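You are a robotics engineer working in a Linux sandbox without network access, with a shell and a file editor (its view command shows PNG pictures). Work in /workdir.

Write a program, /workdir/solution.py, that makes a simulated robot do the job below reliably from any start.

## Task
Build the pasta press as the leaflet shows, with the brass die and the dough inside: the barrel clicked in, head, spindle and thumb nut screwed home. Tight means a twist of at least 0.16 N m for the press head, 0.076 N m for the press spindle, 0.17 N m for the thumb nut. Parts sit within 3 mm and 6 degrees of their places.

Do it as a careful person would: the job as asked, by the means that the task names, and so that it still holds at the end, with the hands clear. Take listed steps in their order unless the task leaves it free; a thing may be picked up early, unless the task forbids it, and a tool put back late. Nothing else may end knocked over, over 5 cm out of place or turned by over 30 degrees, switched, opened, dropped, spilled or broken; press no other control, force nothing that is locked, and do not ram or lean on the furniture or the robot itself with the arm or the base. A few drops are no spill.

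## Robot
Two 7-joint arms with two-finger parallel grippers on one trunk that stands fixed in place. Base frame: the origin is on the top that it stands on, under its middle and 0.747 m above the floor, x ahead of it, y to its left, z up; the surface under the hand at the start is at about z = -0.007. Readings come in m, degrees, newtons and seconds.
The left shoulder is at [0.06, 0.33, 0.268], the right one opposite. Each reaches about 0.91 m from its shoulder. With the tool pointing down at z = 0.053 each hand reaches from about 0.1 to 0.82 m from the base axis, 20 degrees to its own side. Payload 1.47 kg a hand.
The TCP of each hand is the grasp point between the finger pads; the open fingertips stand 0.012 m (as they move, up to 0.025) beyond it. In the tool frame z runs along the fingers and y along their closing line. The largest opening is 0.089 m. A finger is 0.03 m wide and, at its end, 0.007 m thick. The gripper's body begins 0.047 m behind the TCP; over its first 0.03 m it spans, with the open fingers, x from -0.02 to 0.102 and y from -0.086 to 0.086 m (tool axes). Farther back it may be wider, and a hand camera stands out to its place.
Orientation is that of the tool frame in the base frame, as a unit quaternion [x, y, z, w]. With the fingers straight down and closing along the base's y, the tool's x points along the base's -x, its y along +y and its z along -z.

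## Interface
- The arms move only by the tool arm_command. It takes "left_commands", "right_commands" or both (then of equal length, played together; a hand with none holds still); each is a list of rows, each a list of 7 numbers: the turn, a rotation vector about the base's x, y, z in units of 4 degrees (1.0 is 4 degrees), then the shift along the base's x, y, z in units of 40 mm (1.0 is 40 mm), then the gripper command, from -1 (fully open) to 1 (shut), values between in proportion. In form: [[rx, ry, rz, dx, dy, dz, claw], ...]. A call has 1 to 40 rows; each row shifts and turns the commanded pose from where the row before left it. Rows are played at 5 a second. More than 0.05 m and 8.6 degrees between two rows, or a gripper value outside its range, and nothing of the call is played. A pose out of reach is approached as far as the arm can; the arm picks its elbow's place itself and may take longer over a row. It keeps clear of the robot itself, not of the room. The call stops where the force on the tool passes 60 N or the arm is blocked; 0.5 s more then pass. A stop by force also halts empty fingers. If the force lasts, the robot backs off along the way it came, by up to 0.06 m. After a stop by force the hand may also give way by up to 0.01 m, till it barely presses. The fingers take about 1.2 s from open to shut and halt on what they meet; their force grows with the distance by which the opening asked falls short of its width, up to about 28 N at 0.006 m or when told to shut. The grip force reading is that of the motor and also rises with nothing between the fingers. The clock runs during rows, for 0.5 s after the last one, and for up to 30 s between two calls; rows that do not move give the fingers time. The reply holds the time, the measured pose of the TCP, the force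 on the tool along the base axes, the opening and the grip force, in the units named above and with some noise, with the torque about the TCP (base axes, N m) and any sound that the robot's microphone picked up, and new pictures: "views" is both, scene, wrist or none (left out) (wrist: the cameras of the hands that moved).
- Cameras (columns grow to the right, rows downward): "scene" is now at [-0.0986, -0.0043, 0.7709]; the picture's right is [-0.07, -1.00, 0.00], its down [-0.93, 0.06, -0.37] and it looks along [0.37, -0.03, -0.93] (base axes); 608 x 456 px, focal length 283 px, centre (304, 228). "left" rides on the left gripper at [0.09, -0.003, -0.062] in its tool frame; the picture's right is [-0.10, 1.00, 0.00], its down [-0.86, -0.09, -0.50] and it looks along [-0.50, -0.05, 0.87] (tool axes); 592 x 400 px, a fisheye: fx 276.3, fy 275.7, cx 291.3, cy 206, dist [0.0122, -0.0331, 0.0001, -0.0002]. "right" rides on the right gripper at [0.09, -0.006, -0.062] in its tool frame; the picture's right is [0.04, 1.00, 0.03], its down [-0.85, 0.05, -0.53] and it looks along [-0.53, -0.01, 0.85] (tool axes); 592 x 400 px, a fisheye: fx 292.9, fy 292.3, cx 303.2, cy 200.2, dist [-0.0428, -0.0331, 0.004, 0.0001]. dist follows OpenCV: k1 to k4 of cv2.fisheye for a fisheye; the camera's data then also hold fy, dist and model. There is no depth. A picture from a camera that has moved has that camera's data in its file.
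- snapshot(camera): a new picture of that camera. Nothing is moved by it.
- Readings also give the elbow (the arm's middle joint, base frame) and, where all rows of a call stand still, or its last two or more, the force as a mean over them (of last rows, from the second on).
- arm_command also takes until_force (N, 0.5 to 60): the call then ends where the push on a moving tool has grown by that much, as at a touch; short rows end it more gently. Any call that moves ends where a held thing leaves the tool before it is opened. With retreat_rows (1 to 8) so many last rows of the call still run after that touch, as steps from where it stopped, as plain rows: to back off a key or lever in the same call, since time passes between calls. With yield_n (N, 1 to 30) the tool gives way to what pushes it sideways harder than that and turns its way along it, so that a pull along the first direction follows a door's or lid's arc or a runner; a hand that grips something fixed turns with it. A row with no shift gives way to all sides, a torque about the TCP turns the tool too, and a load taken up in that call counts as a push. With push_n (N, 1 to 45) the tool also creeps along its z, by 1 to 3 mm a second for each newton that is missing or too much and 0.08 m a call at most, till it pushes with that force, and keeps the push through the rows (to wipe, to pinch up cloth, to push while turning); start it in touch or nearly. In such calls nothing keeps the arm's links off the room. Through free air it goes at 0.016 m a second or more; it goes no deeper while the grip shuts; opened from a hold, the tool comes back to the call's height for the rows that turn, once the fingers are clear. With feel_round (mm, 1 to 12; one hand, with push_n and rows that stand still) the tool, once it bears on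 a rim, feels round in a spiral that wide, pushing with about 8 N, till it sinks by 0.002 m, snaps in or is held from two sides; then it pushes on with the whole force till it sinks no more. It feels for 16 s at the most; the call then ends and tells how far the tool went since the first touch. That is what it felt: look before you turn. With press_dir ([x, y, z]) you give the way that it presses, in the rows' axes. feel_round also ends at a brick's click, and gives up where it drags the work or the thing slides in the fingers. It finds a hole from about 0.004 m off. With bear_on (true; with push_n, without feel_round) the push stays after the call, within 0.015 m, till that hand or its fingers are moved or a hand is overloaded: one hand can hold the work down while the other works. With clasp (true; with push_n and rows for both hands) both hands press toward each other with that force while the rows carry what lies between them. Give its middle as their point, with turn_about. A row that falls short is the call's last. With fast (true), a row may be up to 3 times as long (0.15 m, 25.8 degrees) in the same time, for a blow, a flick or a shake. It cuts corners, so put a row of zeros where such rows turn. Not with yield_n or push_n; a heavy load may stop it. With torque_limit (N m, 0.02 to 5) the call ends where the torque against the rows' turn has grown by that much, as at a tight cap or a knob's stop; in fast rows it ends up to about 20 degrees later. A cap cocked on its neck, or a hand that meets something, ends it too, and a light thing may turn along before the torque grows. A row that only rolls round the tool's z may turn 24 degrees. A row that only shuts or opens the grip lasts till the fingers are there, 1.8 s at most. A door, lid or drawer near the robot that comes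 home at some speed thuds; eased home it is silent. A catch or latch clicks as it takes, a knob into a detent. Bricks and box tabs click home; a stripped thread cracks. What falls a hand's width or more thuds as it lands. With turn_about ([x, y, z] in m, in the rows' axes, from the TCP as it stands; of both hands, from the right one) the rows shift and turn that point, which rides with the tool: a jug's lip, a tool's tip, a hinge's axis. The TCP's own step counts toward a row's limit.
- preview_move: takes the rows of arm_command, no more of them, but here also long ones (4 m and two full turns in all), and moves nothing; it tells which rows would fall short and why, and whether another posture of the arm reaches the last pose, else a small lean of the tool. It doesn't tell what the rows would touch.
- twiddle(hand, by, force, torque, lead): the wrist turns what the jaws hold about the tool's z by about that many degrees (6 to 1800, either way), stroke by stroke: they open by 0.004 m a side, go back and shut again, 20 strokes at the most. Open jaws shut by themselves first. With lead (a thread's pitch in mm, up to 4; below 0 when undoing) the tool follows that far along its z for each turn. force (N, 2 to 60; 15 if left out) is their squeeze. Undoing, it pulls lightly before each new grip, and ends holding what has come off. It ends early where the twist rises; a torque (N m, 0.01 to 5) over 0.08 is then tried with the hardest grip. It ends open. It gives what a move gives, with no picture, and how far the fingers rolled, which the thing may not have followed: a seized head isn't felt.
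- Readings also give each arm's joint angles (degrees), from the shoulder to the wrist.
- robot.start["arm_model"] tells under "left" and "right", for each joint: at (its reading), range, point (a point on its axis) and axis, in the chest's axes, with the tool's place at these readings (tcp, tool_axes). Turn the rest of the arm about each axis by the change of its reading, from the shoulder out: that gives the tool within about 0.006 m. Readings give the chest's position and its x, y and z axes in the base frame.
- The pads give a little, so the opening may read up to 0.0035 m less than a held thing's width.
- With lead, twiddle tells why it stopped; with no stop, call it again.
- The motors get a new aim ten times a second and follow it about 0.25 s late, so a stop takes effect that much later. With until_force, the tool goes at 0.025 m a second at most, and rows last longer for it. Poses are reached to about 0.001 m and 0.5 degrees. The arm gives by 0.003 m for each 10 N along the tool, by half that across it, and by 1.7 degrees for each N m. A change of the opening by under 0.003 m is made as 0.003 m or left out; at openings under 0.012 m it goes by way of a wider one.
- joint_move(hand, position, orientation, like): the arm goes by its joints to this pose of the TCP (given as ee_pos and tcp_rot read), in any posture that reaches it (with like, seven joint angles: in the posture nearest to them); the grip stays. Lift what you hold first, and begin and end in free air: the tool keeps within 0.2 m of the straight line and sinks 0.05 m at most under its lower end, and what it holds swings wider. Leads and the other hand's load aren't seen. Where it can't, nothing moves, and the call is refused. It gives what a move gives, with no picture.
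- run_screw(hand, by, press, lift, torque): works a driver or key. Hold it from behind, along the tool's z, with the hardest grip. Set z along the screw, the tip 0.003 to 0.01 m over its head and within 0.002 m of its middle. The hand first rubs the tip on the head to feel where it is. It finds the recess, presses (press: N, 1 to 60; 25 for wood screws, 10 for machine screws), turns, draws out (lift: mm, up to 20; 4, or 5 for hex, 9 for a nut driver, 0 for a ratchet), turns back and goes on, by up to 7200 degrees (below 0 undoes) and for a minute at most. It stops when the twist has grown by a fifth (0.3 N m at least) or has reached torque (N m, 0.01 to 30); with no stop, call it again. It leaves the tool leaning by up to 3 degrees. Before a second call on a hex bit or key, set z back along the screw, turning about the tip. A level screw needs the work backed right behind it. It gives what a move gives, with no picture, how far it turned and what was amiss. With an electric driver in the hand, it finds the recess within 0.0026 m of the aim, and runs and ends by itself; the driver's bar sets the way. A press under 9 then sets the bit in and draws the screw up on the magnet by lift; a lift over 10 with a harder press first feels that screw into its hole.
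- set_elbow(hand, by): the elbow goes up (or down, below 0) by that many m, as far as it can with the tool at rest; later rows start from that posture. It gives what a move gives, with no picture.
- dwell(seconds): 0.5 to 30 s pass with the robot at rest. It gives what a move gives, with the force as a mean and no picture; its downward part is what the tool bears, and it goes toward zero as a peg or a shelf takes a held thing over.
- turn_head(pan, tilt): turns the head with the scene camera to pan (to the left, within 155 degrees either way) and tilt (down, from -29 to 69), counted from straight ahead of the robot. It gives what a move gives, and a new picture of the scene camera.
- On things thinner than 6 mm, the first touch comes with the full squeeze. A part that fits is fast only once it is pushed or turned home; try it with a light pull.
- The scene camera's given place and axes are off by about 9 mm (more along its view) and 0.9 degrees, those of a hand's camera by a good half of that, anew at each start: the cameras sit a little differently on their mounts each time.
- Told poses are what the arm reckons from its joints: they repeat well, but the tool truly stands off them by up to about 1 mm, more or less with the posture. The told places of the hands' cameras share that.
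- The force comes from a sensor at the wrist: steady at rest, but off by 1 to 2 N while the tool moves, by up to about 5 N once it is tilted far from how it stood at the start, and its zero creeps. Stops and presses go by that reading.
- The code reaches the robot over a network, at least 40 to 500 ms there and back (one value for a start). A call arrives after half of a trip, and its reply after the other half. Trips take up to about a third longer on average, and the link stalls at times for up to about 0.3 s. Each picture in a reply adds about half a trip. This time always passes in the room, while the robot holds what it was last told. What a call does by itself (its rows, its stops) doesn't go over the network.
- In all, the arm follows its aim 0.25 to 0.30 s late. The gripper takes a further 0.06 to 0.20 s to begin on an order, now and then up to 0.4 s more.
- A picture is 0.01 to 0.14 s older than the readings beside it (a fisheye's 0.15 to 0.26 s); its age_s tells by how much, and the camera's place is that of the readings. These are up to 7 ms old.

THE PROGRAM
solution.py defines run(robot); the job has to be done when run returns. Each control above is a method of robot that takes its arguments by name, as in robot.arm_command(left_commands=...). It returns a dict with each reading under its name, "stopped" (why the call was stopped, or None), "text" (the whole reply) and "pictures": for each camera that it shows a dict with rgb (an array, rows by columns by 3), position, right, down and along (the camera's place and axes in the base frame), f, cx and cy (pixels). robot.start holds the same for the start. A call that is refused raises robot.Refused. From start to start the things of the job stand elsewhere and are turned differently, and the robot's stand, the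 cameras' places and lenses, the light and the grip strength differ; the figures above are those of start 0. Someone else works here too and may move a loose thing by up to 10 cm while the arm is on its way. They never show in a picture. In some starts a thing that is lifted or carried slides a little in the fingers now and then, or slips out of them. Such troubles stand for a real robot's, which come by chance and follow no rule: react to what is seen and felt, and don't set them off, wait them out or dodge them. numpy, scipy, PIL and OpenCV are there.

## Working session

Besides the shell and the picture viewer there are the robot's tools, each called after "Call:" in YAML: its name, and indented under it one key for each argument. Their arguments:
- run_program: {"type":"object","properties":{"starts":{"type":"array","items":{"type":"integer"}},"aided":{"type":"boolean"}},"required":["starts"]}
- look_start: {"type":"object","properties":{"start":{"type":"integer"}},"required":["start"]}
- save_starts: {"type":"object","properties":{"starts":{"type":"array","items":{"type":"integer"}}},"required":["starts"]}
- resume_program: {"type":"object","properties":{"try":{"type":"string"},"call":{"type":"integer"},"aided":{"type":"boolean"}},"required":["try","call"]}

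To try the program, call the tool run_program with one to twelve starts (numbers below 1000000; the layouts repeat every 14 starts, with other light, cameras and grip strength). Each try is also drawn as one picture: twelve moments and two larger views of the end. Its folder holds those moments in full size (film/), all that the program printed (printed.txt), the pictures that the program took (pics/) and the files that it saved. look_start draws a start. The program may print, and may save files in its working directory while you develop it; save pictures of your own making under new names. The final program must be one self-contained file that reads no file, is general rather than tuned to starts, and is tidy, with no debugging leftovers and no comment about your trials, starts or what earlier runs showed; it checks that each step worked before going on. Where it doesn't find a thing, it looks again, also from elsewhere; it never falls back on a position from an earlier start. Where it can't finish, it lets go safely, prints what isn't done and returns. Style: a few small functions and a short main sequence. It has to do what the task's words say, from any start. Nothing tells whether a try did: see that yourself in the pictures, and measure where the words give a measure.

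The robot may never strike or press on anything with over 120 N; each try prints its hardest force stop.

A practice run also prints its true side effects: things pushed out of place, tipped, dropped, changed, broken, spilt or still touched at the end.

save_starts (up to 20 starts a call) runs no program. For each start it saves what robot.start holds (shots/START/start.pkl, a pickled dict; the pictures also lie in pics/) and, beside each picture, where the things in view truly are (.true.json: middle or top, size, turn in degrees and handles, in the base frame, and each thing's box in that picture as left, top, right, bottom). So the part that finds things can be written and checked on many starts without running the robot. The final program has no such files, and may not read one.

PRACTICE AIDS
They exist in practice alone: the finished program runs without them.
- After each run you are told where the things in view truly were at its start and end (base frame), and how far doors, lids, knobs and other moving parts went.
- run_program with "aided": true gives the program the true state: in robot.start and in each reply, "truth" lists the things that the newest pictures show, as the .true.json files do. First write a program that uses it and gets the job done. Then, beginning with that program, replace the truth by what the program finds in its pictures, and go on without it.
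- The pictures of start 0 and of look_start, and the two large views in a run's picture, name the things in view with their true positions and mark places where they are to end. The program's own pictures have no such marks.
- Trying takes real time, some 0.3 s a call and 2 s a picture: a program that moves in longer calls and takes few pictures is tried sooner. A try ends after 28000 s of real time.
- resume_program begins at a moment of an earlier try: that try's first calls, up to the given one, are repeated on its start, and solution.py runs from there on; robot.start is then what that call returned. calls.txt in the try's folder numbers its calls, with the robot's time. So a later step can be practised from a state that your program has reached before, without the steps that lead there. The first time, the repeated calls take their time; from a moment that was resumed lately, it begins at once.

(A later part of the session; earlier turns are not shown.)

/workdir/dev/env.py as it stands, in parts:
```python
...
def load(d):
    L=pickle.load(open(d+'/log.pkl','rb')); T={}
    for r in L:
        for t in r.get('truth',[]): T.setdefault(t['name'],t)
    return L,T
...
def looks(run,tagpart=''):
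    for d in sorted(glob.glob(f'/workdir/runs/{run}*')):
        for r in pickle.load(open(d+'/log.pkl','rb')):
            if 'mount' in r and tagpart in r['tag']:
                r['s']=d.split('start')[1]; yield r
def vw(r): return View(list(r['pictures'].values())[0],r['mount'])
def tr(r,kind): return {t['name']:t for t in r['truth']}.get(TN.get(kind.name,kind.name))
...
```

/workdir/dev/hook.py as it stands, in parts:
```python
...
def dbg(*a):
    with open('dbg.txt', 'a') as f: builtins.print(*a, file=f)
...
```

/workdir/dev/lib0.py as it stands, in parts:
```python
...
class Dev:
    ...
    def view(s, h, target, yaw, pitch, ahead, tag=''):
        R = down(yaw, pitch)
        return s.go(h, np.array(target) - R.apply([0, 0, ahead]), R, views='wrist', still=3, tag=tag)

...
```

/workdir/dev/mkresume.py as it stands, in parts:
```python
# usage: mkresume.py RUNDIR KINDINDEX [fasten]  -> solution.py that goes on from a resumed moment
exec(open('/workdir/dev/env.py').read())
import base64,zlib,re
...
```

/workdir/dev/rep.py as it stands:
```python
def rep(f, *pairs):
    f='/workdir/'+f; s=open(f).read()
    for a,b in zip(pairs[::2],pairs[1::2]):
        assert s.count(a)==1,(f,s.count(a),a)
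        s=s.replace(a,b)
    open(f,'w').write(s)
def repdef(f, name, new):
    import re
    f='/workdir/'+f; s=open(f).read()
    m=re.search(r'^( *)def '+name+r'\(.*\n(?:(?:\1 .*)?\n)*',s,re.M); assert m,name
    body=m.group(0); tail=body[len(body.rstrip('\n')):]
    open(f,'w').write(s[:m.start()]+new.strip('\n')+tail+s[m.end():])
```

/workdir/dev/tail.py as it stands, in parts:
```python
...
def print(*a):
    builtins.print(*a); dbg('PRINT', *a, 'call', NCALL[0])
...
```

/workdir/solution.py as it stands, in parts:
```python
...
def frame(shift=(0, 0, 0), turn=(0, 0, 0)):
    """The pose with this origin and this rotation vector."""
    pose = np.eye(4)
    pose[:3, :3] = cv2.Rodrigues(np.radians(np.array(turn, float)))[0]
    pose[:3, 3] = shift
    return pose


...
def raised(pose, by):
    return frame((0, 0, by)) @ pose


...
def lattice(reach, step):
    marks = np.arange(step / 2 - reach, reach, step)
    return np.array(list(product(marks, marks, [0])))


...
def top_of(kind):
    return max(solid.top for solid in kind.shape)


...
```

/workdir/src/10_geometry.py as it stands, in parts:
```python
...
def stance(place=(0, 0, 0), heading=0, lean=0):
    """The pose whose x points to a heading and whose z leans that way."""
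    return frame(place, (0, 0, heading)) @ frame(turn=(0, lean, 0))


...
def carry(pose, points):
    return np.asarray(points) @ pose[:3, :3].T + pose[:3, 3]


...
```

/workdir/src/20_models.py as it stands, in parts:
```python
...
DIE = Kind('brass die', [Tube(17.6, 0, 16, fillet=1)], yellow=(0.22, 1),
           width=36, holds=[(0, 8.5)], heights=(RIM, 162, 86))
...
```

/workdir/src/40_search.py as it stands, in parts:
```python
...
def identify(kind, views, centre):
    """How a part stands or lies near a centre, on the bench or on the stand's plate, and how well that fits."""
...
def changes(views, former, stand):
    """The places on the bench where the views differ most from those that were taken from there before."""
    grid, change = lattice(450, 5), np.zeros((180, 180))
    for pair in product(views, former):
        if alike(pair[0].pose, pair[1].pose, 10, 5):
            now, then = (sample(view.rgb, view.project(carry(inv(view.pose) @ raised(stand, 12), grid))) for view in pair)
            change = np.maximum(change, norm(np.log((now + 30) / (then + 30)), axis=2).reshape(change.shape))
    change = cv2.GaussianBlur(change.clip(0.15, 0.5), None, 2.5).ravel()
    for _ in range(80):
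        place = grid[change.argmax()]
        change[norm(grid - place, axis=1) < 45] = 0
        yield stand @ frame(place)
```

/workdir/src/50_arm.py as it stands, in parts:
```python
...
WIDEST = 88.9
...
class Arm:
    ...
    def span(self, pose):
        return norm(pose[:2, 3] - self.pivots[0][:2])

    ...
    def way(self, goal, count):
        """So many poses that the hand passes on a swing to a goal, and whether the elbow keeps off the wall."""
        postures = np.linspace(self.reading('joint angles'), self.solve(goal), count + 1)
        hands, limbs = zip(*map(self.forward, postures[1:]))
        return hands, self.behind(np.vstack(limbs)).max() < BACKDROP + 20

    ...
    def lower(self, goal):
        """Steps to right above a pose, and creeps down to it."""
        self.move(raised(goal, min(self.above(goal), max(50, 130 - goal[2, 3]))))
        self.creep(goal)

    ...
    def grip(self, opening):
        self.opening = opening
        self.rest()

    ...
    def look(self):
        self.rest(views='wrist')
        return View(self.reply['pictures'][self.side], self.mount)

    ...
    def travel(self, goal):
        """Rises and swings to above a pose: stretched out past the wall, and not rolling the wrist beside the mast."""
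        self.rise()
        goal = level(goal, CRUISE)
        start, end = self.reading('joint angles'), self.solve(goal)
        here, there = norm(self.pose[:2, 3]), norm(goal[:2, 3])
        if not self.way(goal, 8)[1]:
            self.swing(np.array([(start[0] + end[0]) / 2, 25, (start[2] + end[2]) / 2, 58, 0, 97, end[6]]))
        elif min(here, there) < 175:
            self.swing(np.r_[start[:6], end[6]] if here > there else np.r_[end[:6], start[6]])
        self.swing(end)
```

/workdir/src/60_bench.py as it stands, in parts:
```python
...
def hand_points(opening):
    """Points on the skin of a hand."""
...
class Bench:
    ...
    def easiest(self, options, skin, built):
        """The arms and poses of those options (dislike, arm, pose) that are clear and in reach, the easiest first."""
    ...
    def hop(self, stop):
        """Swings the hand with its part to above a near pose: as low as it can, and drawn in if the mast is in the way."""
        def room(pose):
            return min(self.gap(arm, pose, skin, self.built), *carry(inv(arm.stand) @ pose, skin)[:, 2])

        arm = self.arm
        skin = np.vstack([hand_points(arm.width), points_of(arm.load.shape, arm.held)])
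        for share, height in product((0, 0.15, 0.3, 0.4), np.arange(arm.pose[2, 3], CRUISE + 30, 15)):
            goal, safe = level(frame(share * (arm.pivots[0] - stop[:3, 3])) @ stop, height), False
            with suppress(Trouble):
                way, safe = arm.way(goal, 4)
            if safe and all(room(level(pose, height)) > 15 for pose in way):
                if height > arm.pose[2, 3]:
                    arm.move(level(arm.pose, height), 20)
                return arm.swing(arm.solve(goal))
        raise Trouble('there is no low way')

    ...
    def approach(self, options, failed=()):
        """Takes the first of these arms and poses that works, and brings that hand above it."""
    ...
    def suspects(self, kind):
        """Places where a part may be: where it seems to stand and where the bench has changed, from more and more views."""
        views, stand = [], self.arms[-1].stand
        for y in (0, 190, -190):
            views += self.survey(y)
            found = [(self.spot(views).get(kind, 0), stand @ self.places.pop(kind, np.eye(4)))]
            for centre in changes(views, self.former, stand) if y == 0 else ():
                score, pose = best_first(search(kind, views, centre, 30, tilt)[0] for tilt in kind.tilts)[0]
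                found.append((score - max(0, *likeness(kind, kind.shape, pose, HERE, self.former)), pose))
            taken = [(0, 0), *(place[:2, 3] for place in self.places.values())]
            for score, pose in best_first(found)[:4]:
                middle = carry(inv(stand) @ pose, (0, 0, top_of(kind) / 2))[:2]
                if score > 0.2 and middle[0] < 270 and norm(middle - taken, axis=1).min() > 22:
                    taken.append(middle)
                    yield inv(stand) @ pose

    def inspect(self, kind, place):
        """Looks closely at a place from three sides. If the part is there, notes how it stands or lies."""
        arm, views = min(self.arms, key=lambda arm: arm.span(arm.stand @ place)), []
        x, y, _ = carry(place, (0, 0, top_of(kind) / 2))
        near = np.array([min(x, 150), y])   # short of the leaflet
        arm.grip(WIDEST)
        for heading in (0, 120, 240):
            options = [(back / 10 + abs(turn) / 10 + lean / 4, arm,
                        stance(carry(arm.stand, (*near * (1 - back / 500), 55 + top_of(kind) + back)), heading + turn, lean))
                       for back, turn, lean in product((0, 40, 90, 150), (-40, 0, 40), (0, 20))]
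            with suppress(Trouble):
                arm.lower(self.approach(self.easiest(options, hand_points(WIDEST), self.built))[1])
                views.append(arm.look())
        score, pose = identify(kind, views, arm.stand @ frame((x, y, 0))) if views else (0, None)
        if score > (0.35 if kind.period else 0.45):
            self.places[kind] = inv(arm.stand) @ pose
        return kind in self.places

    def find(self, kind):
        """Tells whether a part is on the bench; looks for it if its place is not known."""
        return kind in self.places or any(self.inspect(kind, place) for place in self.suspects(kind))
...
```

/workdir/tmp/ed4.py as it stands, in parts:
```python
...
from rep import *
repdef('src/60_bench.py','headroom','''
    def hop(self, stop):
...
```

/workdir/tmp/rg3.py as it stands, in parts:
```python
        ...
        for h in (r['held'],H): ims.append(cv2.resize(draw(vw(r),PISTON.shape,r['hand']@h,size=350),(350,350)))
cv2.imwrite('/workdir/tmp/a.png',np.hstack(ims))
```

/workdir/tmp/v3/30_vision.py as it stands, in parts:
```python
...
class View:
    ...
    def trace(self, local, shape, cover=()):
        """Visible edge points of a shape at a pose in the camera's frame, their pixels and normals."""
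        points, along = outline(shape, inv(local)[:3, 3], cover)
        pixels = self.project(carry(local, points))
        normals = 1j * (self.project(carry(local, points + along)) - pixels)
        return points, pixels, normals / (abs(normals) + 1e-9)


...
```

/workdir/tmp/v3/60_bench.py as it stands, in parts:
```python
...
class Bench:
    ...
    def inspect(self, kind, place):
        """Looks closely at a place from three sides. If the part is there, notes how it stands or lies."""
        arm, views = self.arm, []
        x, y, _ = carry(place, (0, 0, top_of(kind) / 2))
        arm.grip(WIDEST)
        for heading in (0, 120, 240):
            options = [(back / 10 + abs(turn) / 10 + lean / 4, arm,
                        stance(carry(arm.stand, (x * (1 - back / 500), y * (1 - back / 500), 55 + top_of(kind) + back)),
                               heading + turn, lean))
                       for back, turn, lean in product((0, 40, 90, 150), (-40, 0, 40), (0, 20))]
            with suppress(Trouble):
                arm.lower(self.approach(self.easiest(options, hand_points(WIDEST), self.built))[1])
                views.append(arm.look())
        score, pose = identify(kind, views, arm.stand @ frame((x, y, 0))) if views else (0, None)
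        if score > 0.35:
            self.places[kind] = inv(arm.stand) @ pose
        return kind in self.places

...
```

```bash
cd /workdir && python3 - <<'EOF'
import sys; sys.path.insert(0,'/workdir/dev')
from rep import *
s=open('/workdir/src/60_bench.py').read()
if 'if score > 0.35:' in s: rep('src/60_bench.py','if score > 0.35:','if score > (0.35 if kind.period else 0.45):')
EOF
grep -n "0.45" src/60_bench.py; for d in runs/03[0135]_* runs/04[2456]_*; do awk -v d=${d#runs/} '/left the tool/{z=$0; sub(/ F .*/,"",z)} /PRINT.*slipped/{printf "%s | %s | %s", d, $0, z; w=1; getline; print ""} w&&/^IDENT/{print "      ", $0; w=0}' $d/dbg.txt; done | sed 's/PRINT //; s/: it slipped out of the fingers//' | cut -c1-150
```

```text
275:        if score > (0.35 if kind.period else 0.45):
031_start107 | piston call 232 | 232 fetch/rise/move l t447 (166.3 130.3 321.1 h0.0 t0.3)
031_start111 | barrel call 99 | 99 approach/travel/swing r t244 (226.0 -307.8 324.9 h-5.3 t-0.4)
031_start120 | barrel call 119 | 119 approach/travel/swing l t248 (206.8 42.7 325.0 h-23.0 t0.2)
033_start111 | piston call 210 | 210 install/fetch/move r t426 (90.6 -163.7 38.8 h76.2 t16.1)
       IDENT piston 0.86 (88.9 -159.2 -8.5 h6.3 t0.0) TRUE 88 -159 z-9..11 yaw -68 tilt 0
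033_start111 | thumb nut call 477 | 477 install/fetch/move r t1152 (156.9 -607.4 31.3 h-93.8 t0.3)
       IDENT thumb nut 0.83 (163.4 -609.2 -8.6 h6.3 t0.0) TRUE 163 -609 z-9..6 yaw -69 tilt 0
033_start111 | thumb nut call 540 | 540 convey/hop/swing r t1289 (241.2 -542.7 29.3 h-63.6 t-0.1)
       IDENT thumb nut 0.56 (241.9 -554.1 4.3 h103.5 t90.7) TRUE 243 -562 z-14..22 yaw 10 tilt 90
033_start115 | dough call 298 | 298 take/grip/rest l t634 (346.8 179.6 16.0 h-53.0 t0.3)
       IDENT dough 0.47 (346.1 177.5 -0.7 h-2.7 t0.0) TRUE 348 178 z0..34 yaw -124 tilt 0
035_start113 | topple failed dough it slipped out of the fingers | 333 take/grip/rest l t720 (289.7 344.1 12.1 h-17.1 t32.0)
       IDENT dough 0.60 (296.2 342.8 -7.9 h132.8 t0.0) TRUE 296 342 z-9..24 yaw 45 tilt 0
035_start120 | barrel call 200 | 200 convey/hop/move l t454 (209.7 53.6 210.0 h-48.3 t-0.2)
       IDENT barrel 0.68 (209.0 54.2 -5.1 h86.7 t0.0) TRUE 209 54 z-6..83 yaw -93 tilt 0
035_start120 | crank call 682 | 682 convey/hop/move r t1612 (73.8 -74.1 197.1 h-45.9 t0.9)
       IDENT crank 0.50 (194.7 -189.5 7.5 h35.5 t-87.9) TRUE 151 -193 z-7..20 yaw 37 tilt 90
035_start125 | topple failed dough it slipped out of the fingers | 259 take/grip/rest r t545 (261.5 -158.8 12.5 h115.6 t32.1)
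       IDENT dough 0.58 (257.2 -153.0 -8.8 h6.0 t0.0) TRUE 258 -152 z-9..26 yaw -80 tilt 0
035_start125 | topple failed crank it slipped out of the fingers | 606 convey/hop/swing r t1468 (98.9 -463.4 31.8 h-54.7 t39.8)
       IDENT crank 0.45 (82.0 -517.7 3.4 h-96.3 t-89.8) TRUE 63 -478 z-10..16 yaw -97 tilt 90
035_start126 | brass die call 555 | 555 install/fetch/move l t1179 (226.3 152.0 36.3 h-178.9 t0.2)
       IDENT brass die 0.50 (207.3 152.1 12.6 h-179.9 t91.9) TRUE 216 153 z-14..39 yaw -89 tilt 90
042_start1002 | brass die call 256 | 256 travel/rise/move l t603 (31.6 182.3 313.2 h-106.5 t15.7)
       IDENT brass die 0.79 (40.6 176.5 -6.1 h-6.7 t0.0) TRUE 40 176 z-6..11 yaw -131 tilt 0
042_start1002 | dough call 369 | 369 convey/hop/swing l t843 (279.8 -3.7 135.9 h-57.1 t-0.3)
       IDENT dough 0.80 (328.4 -86.5 11.6 h-177.9 t88.3) TRUE 311 -87 z-14..38 yaw 88 tilt 93
042_start1005 | barrel call 156 | 156 convey/hop/move l t330 (321.8 33.4 150.3 h45.4 t-0.2)
       IDENT barrel 0.53 (330.2 9.6 16.3 h18.5 t89.3) TRUE 345 -30 z-12..47 yaw 19 tilt 90
042_start1005 | thumb nut call 713 | 713 convey/hop/move r t1627 (322.3 -135.6 121.0 h149.0 t0.5)
       IDENT thumb nut 0.59 (342.8 -77.6 9.7 h-177.2 t180.0) TRUE 344 -77 z-5..10 yaw 68 tilt 180
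042_start111 | barrel call 94 | 94 convey/hop/swing r t221 (231.9 -281.8 87.8 h56.2 t8.2)
       IDENT barrel 0.49 (267.9 -226.2 12.7 h65.9 t-89.9) TRUE 307 -244 z-12..39 yaw -115 tilt 90
044_start1002 | barrel call 161 | 161 convey/hop/swing l t360 (204.0 33.7 152.5 h-34.8 t0.4)
       IDENT barrel 0.44 (213.4 81.2 16.4 h-155.5 t-90.1) TRUE 196 121 z-20..55 yaw -155 tilt 90
044_start1005 | thumb nut call 532 | 532 convey/hop/move r t1217 (322.6 -135.5 168.9 h148.8 t-0.4)
       IDENT thumb nut 0.87 (321.1 -136.5 -5.0 h2.8 t0.0) TRUE 322 -136 z-5..10 yaw -132 tilt 0
044_start111 | brass die call 142 | 142 convey/travel/swing r t308 (226.4 -333.5 322.6 h-9.4 t-0.6)
       IDENT brass die 0.24 (193.3 28.9 19.2 h6.9 t92.4) TRUE 229 362 z-9..7 yaw -48 tilt 0
044_start201 | head call 470 | 470 convey/hop/move l t988 (592.3 474.9 74.2 h78.1 t-0.4)
       IDENT head 0.58 (595.8 473.4 20.2 h-42.0 t180.0) TRUE 596 473 z-9..20 yaw 113 tilt 180
044_start201 | topple failed crank it slipped out of the fingers | 809 convey/hop/swing l t1901 (578.0 315.5 31.6 h67.8 t-31.3)
       IDENT crank 0.41 (589.9 348.9 3.3 h77.1 t-87.9) TRUE 561 315 z-11..16 yaw 75 tilt 90
044_start204 | topple failed brass die it slipped out of the fingers | 193 install/fetch/move l t410 (23.6 182.5 37.9 h-156.9 t32.2)
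       IDENT brass die 0.74 (25.8 182.2 -5.6 h-6.5 t0.0) TRUE 26 182 z-6..11 yaw -112 tilt 0
044_start204 | piston call 389 | 389 convey/hop/move l t837 (122.0 160.1 136.8 h-56.5 t23.5)
       IDENT piston 0.84 (135.6 162.4 -5.5 h-6.6 t0.0) TRUE 135 163 z-6..15 yaw -118 tilt 0
044_start204 | topple failed crank it slipped out of the fingers | 710 lower/creep/feel r t1697 (272.2 71.8 71.9 h-0.2 t-54.4)
       IDENT crank 0.38 (175.8 110.1 7.0 h-28.3 t-90.5) TRUE 151 147 z-7..20 yaw -31 tilt 90
044_start204 | thumb nut call 870 | 870 convey/hop/swing r t2109 (256.4 -237.3 35.3 h154.5 t-11.1)
       IDENT thumb nut 0.63 (287.2 -271.4 10.1 h173.5 t180.0) None
044_start205 | brass die call 248 | 248 convey/hop/swing l t598 (77.9 142.7 42.6 h-71.1 t24.0)
       IDENT brass die 0.63 (55.8 116.9 -2.9 h-0.5 t0.0) TRUE 55 117 z-4..13 yaw 46 tilt 180
044_start205 | brass die call 318 | 318 convey/hop/move l t766 (57.6 117.2 70.4 h169.4 t-8.0)
       IDENT brass die 0.63 (58.8 107.8 -2.9 h-0.5 t0.0) None
045_start2002 | thumb nut call 593 | 593 install/fetch/move r t1241 (194.1 -298.0 34.2 h18.8 t23.8)
045_start2005 | brass die call 226 | 226 convey/hop/swing l t433 (146.6 176.5 42.6 h-39.0 t23.7)
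       IDENT brass die 0.76 (153.0 179.9 -0.2 h-3.2 t0.0) TRUE 153 180 z0..16 yaw 61 tilt 180
045_start2007 | spindle call 400 | 400 install/fetch/move l t837 (557.4 563.6 87.0 h19.8 t-0.5)
       IDENT spindle 0.53 (556.7 562.6 -8.1 h-146.8 t0.0) TRUE 556 562 z-3..99 yaw 29 tilt 0
045_start2010 | dough call 269 | 269 convey/hop/move l t508 (317.9 24.1 136.9 h-56.5 t-0.3)
       IDENT dough 0.89 (318.4 23.5 -5.2 h-6.5 t0.0) TRUE 318 24 z-6..30 yaw -88 tilt 0
045_start2010 | dough call 342 | 342 convey/hop/swing l t664 (261.4 -20.5 166.5 h-16.6 t-0.4)
       IDENT dough 0.88 (274.2 51.7 12.6 h-97.1 t92.4) TRUE 276 69 z-13..37 yaw 171 tilt 93
045_start2010 | crank call 684 | 684 install/fetch/move r t1481 (56.6 -106.3 28.0 h-70.6 t-8.3)
       IDENT crank 0.73 (73.1 -154.2 -5.2 h-70.3 t0.0) TRUE 60 -117 z-6..41 yaw -71 tilt 0
046_start3010 | brass die call 225 | 225 install/fetch/move l t474 (111.0 186.8 38.1 h-71.4 t15.9)
       IDENT brass die 0.70 (82.5 179.0 -6.2 h-1.5 t0.0) None
046_start3011 | barrel call 109 | 109 convey/hop/move l t246 (404.2 327.2 158.6 h61.1 t-0.3)
       IDENT barrel 0.50 (351.8 355.1 10.9 h-134.5 t89.7) None
046_start3011 | piston call 383 | 383 convey/hop/swing l t864 (460.1 280.0 111.3 h4.0 t-0.7)
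       IDENT piston 0.74 (403.4 261.0 -9.5 h134.2 t0.0) None
046_start3015 | barrel call 110 | 110 install/fetch/move l t260 (370.1 429.3 88.6 h34.4 t-0.2)
       IDENT barrel 0.65 (368.5 428.8 -8.7 h-116.5 t0.0) None
046_start3015 | thumb nut call 541 | 541 convey/hop/move l t1358 (607.1 504.1 154.9 h26.4 t3.0)
       IDENT thumb nut 0.55 (576.9 500.6 7.0 h-42.0 t180.0) None
046_start3019 | spindle call 411 | 411 install/fetch/move r t815 (256.7 -160.9 90.0 h45.8 t-0.1)
       IDENT spindle 0.53 (255.7 -161.6 -3.3 h46.5 t0.0) None
```

```bash
cd /workdir && cat > tmp/v2.py <<'EOF'
exec(open('/workdir/dev/env.py').read())
ims=[]
for r in looks('045_start2005'):
    if r['cur']=='brass die' and ('seen' in r or 'held' in r):
        v=vw(r); P=r['seen'] if 'seen' in r else r['hand']@r['held']; t=tr(r,DIE)
        pts,px,n=v.trace(inv(v.pose)@P,DIE.shape); x0,y0=int(px.real.min()-8),int(px.imag.min()-8)
        im=v.lens['rgb'][y0:int(px.imag.max()+8),x0:int(px.real.max()+8),::-1][::-1,::-1]
        if im.shape[1]<65: continue
        im=cv2.resize(np.ascontiguousarray(im),(330,330),interpolation=cv2.INTER_CUBIC); cv2.putText(im,'%d tilt %s'%(r['n'],t and t['tilt']),(2,14),0,.5,(0,255,255),1); ims.append(im)
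ims+=[0*ims[0]]*8
cv2.imwrite('/workdir/tmp/a.png',np.vstack([np.hstack(ims[:4]),np.hstack(ims[4:8])]))
EOF
python3 tmp/v2.py
```

```text
(no output)
```

View /workdir/tmp/a.png

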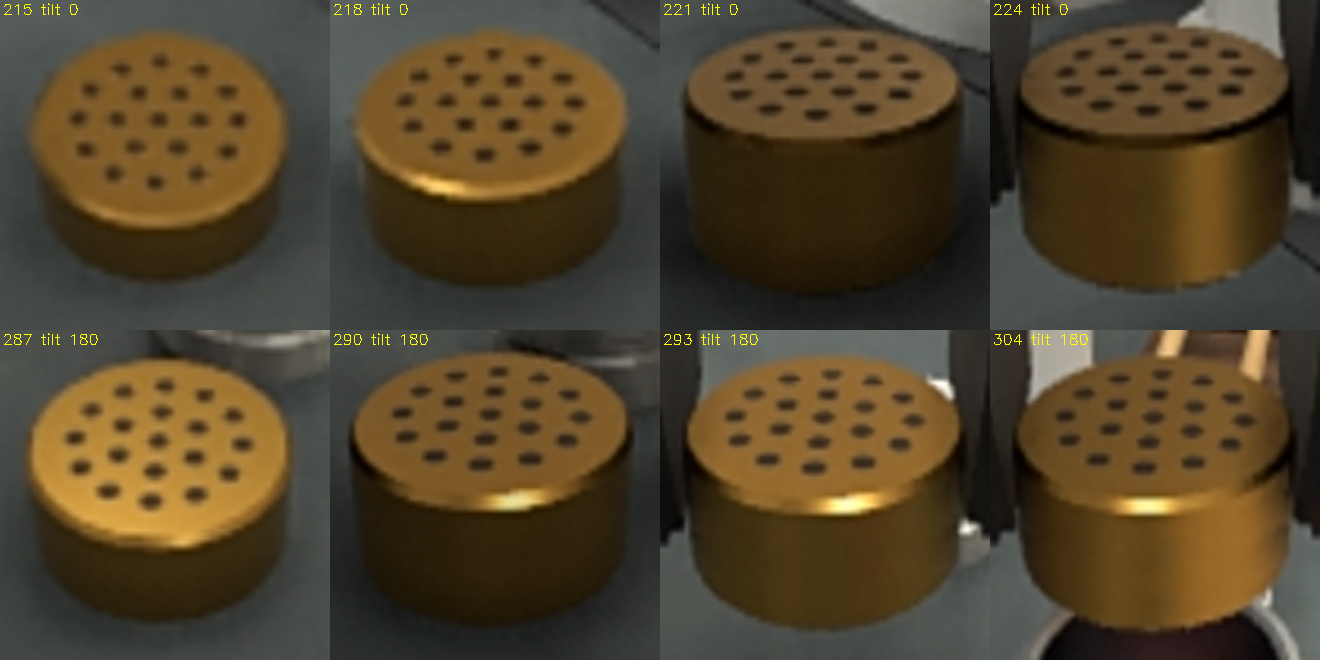

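```bash
cd /workdir && cat > tmp/bh.py <<'EOF'
exec(open('/workdir/dev/env.py').read())
import re
d='/workdir/runs/'+sys.argv[1]; st=[r for r in pickle.load(open(d+'/log.pkl','rb')) if 'stand' in r][-1]['stand']; sk=hand_points(60)
for l in open(d+'/dbg.txt'):
    m=re.match(r'(\d+) (\S+) . t\d+ \((\S+) (\S+) (\S+) h(\S+) t(\S+)\) F (\S+ \S+ \S+) w(\S+)',l)
    if m and int(sys.argv[2])<int(m[1])<int(sys.argv[3]):
        x,y,z,h,t=map(float,m.groups()[2:7]); P=carry(inv(st)@stance((x,y,z),h,t),sk)*norm(st[:,0]); P=P[P[:,2]<290]
        if len(P):
            e=P[:,0]-.5*P[:,2]; i=e.argmax()
            if e[i]>int(sys.argv[4]): print(m[1],m[2],P[i].round(),round(e[i]),m[8])
EOF
python3 tmp/bh.py 046_start3011 0 541 90 | head -30; python3 - <<'EOF'
import pickle
for r in pickle.load(open('/workdir/runs/047_start3011/log.pkl','rb')):
    for t in r.get('truth',[]):
        if 'press leaflet' in t['name']: x=t
print({k:v for k,v in x.items() if k!='box'})
EOF
```

```text
143 inspect/lower/move [211.  67. 239.] 92 0.23 -0.31 0.07
144 lower/creep/feel [211.  67. 190.] 116 0.25 -0.39 0.55
145 inspect/look/rest [211.  67. 190.] 116 0.21 -0.4 0.66
150 inspect/lower/move [253. 102. 268.] 120 0.19 -0.3 0.31
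151 lower/creep/feel [253. 101. 217.] 145 0.18 -0.35 0.6
152 inspect/look/rest [253. 101. 217.] 145 0.08 -0.35 0.55
157 inspect/lower/move [222. 112. 239.] 102 0.49 -0.51 0.21
158 lower/creep/feel [223. 111. 190.] 128 0.06 -0.3 0.48
159 inspect/look/rest [222. 111. 190.] 128 0.06 -0.32 0.58
160 reach_for/grip/rest [222. 111. 190.] 128 0.11 -0.17 0.59
165 fetch/reach_for/move [186.  70. 150.] 111 0.54 -0.15 0.01
166 sight/look/rest [186.  70. 150.] 111 0.19 -0.19 0.42
167 reach_for/lower/move [186.  69. 140.] 116 0.42 -0.1 0.36
168 lower/creep/feel [186.  69.  69.] 151 0.14 -0.28 0.47
169 sight/look/rest [186.  69.  69.] 151 0.14 -0.33 0.54
170 fetch/reach_for/move [187.  69.  71.] 152 0.12 -0.34 0.47
171 reach_for/creep/feel [187.  69.  11.] 181 0.16 -0.2 0.32
172 sight/look/rest [187.  68.  11.] 181 0.13 -0.18 0.39
173 take/grip/rest [187.  69.  11.] 181 0.12 -0.23 0.79
174 install/fetch/move [187.  69.  46.] 164 0.11 -0.15 -2.28
175 regard/look/rest [187.  69.  46.] 164 0.12 -0.09 -2.39
176 convey/hop/move [187.  69.  76.] 149 0.06 -0.15 -1.9
328 lower/creep/feel [148. 117.  75.] 110 -0.18 0.38 0.78
329 sight/look/rest [148. 117.  75.] 110 -0.18 0.35 0.88
330 fetch/reach_for/move [148. 187.  75.] 110 -0.09 0.26 0.84
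331 reach_for/creep/feel [147. 186.  15.] 140 -0.07 0.25 0.78
332 sight/look/rest [147. 186.  15.] 140 -0.15 0.27 0.87
333 take/grip/rest [147. 186.  15.] 140 -0.23 0.26 1.26
334 take/grip/rest [147. 186.  15.] 140 -0.26 0.16 1.46
335 take/grip/rest [147. 186.  15.] 140 -0.24 0.2 1.49
{'name': 'pasta press leaflet', 'centre': [0.376, 0.609, 0.121], 'size': [0.411, 0.188, 0.26], 'yaw': 40.0, 'tilt': 0, 'foot_top_z': [-0.009, 0.251]}
```

```bash
cd /workdir && awk 'length>118{print FILENAME":"FNR": "length}' src/*.py; python3 -m pyflakes --version 2>/dev/null; cat src/[0-9]*.py > /tmp/final.py; python3 - <<'EOF'
import ast,collections
t=ast.parse(open('/tmp/final.py').read())
names=collections.Counter([n.id for n in ast.walk(t) if isinstance(n,ast.Name) and isinstance(n.ctx,ast.Load)]+[n.attr for n in ast.walk(t) if isinstance(n,ast.Attribute)])
defs=[n for n in ast.walk(t) if isinstance(n,(ast.FunctionDef,ast.ClassDef))]
print('unused',[d.name for d in defs if not names[d.name]],[a.name for n in t.body if isinstance(n,ast.ImportFrom) for a in n.names if not names[a.name]],[x.id for n in t.body if isinstance(n,ast.Assign) for x in n.targets if not names[x.id]])
print(len(defs),sorted([(d.end_lineno-d.lineno+1,d.name) for d in defs if isinstance(d,ast.FunctionDef)])[-8:])
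print('no doc',[d.name for d in defs if not ast.get_docstring(d) and d.end_lineno-d.lineno>2])
EOF
```

```text
src/40_search.py:83: 122
src/50_arm.py:211: 119
src/60_bench.py:125: 123
src/60_bench.py:246: 124
src/60_bench.py:269: 125
unused ['run', '__init__', '__init__', '__init__'] [] []
138 [(17, 'likeness'), (17, 'solve'), (22, 'calibrate'), (23, 'enter'), (23, 'reach_for'), (23, 'screw'), (26, 'install'), (40, 'fit')]
no doc ['run', 'distance', 'edges', 'distance', 'edges', '__init__', 'unpack', 'misses', '__init__', 'call', 'rows', 'let_go', 'swing', '__init__', 'misses', 'adjust']
```

```bash
cd /workdir && cat > /tmp/ed4.py <<'EOF'
import sys; sys.path.insert(0,'/workdir/dev')
from rep import *
rep('src/40_search.py',
'''    grid, change = lattice(450, 5), np.zeros((180, 180))
''','''    grid, plane, change = lattice(450, 5), raised(stand, 12), np.zeros((180, 180))
''','inv(view.pose) @ raised(stand, 12), grid','inv(view.pose) @ plane, grid')
rep('src/50_arm.py','"""Rises and swings to above a pose: stretched out past the wall, and not rolling the wrist beside the mast."""',
'"""Rises and swings to above a pose: stretched out past the wall, and with no roll beside the mast."""')
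rep('src/60_bench.py',
'"""Swings the hand with its part to above a near pose: as low as it can, and drawn in if the mast is in the way."""',
'"""Swings the hand with its part to above a near pose: as low as it can, and round the mast."""',
'"""Places where a part may be: where it seems to stand and where the bench has changed, from more and more views."""',
'"""Places where a part seems to stand or the bench has changed, from more and more views."""')
repdef('src/60_bench.py','inspect','''
    def inspect(self, kind, place):
        """Looks closely at a place from three sides. If the part is there, notes how it stands or lies."""
        arm, views = min(self.arms, key=lambda arm: arm.span(arm.stand @ place)), []
        x, y, _ = carry(place, (0, 0, top_of(kind) / 2))
        near = np.array([min(x, 150), y])   # short of the leaflet
        spots = {back: carry(arm.stand, (*near * (1 - back / 500), 55 + top_of(kind) + back))
                 for back in (0, 40, 90, 150)}
        arm.grip(WIDEST)
        for heading in (0, 120, 240):
            options = [(back / 10 + abs(turn) / 10 + lean / 4, arm, stance(spots[back], heading + turn, lean))
                       for back, turn, lean in product(spots, (-40, 0, 40), (0, 20))]
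            with suppress(Trouble):
                arm.lower(self.approach(self.easiest(options, hand_points(WIDEST), self.built))[1])
                views.append(arm.look())
        score, pose = identify(kind, views, arm.stand @ frame((x, y, 0))) if views else (0, None)
        if score > (0.35 if kind.period else 0.45):
            self.places[kind] = inv(arm.stand) @ pose
        return kind in self.places
''')
EOF
python3 /tmp/ed4.py && sh build.sh && awk 'length>118{print FILENAME":"FNR": "length}' src/*.py; python3 -c "import ast;ast.parse(open('/workdir/solution.py').read())"
```

```text
(no output)
```

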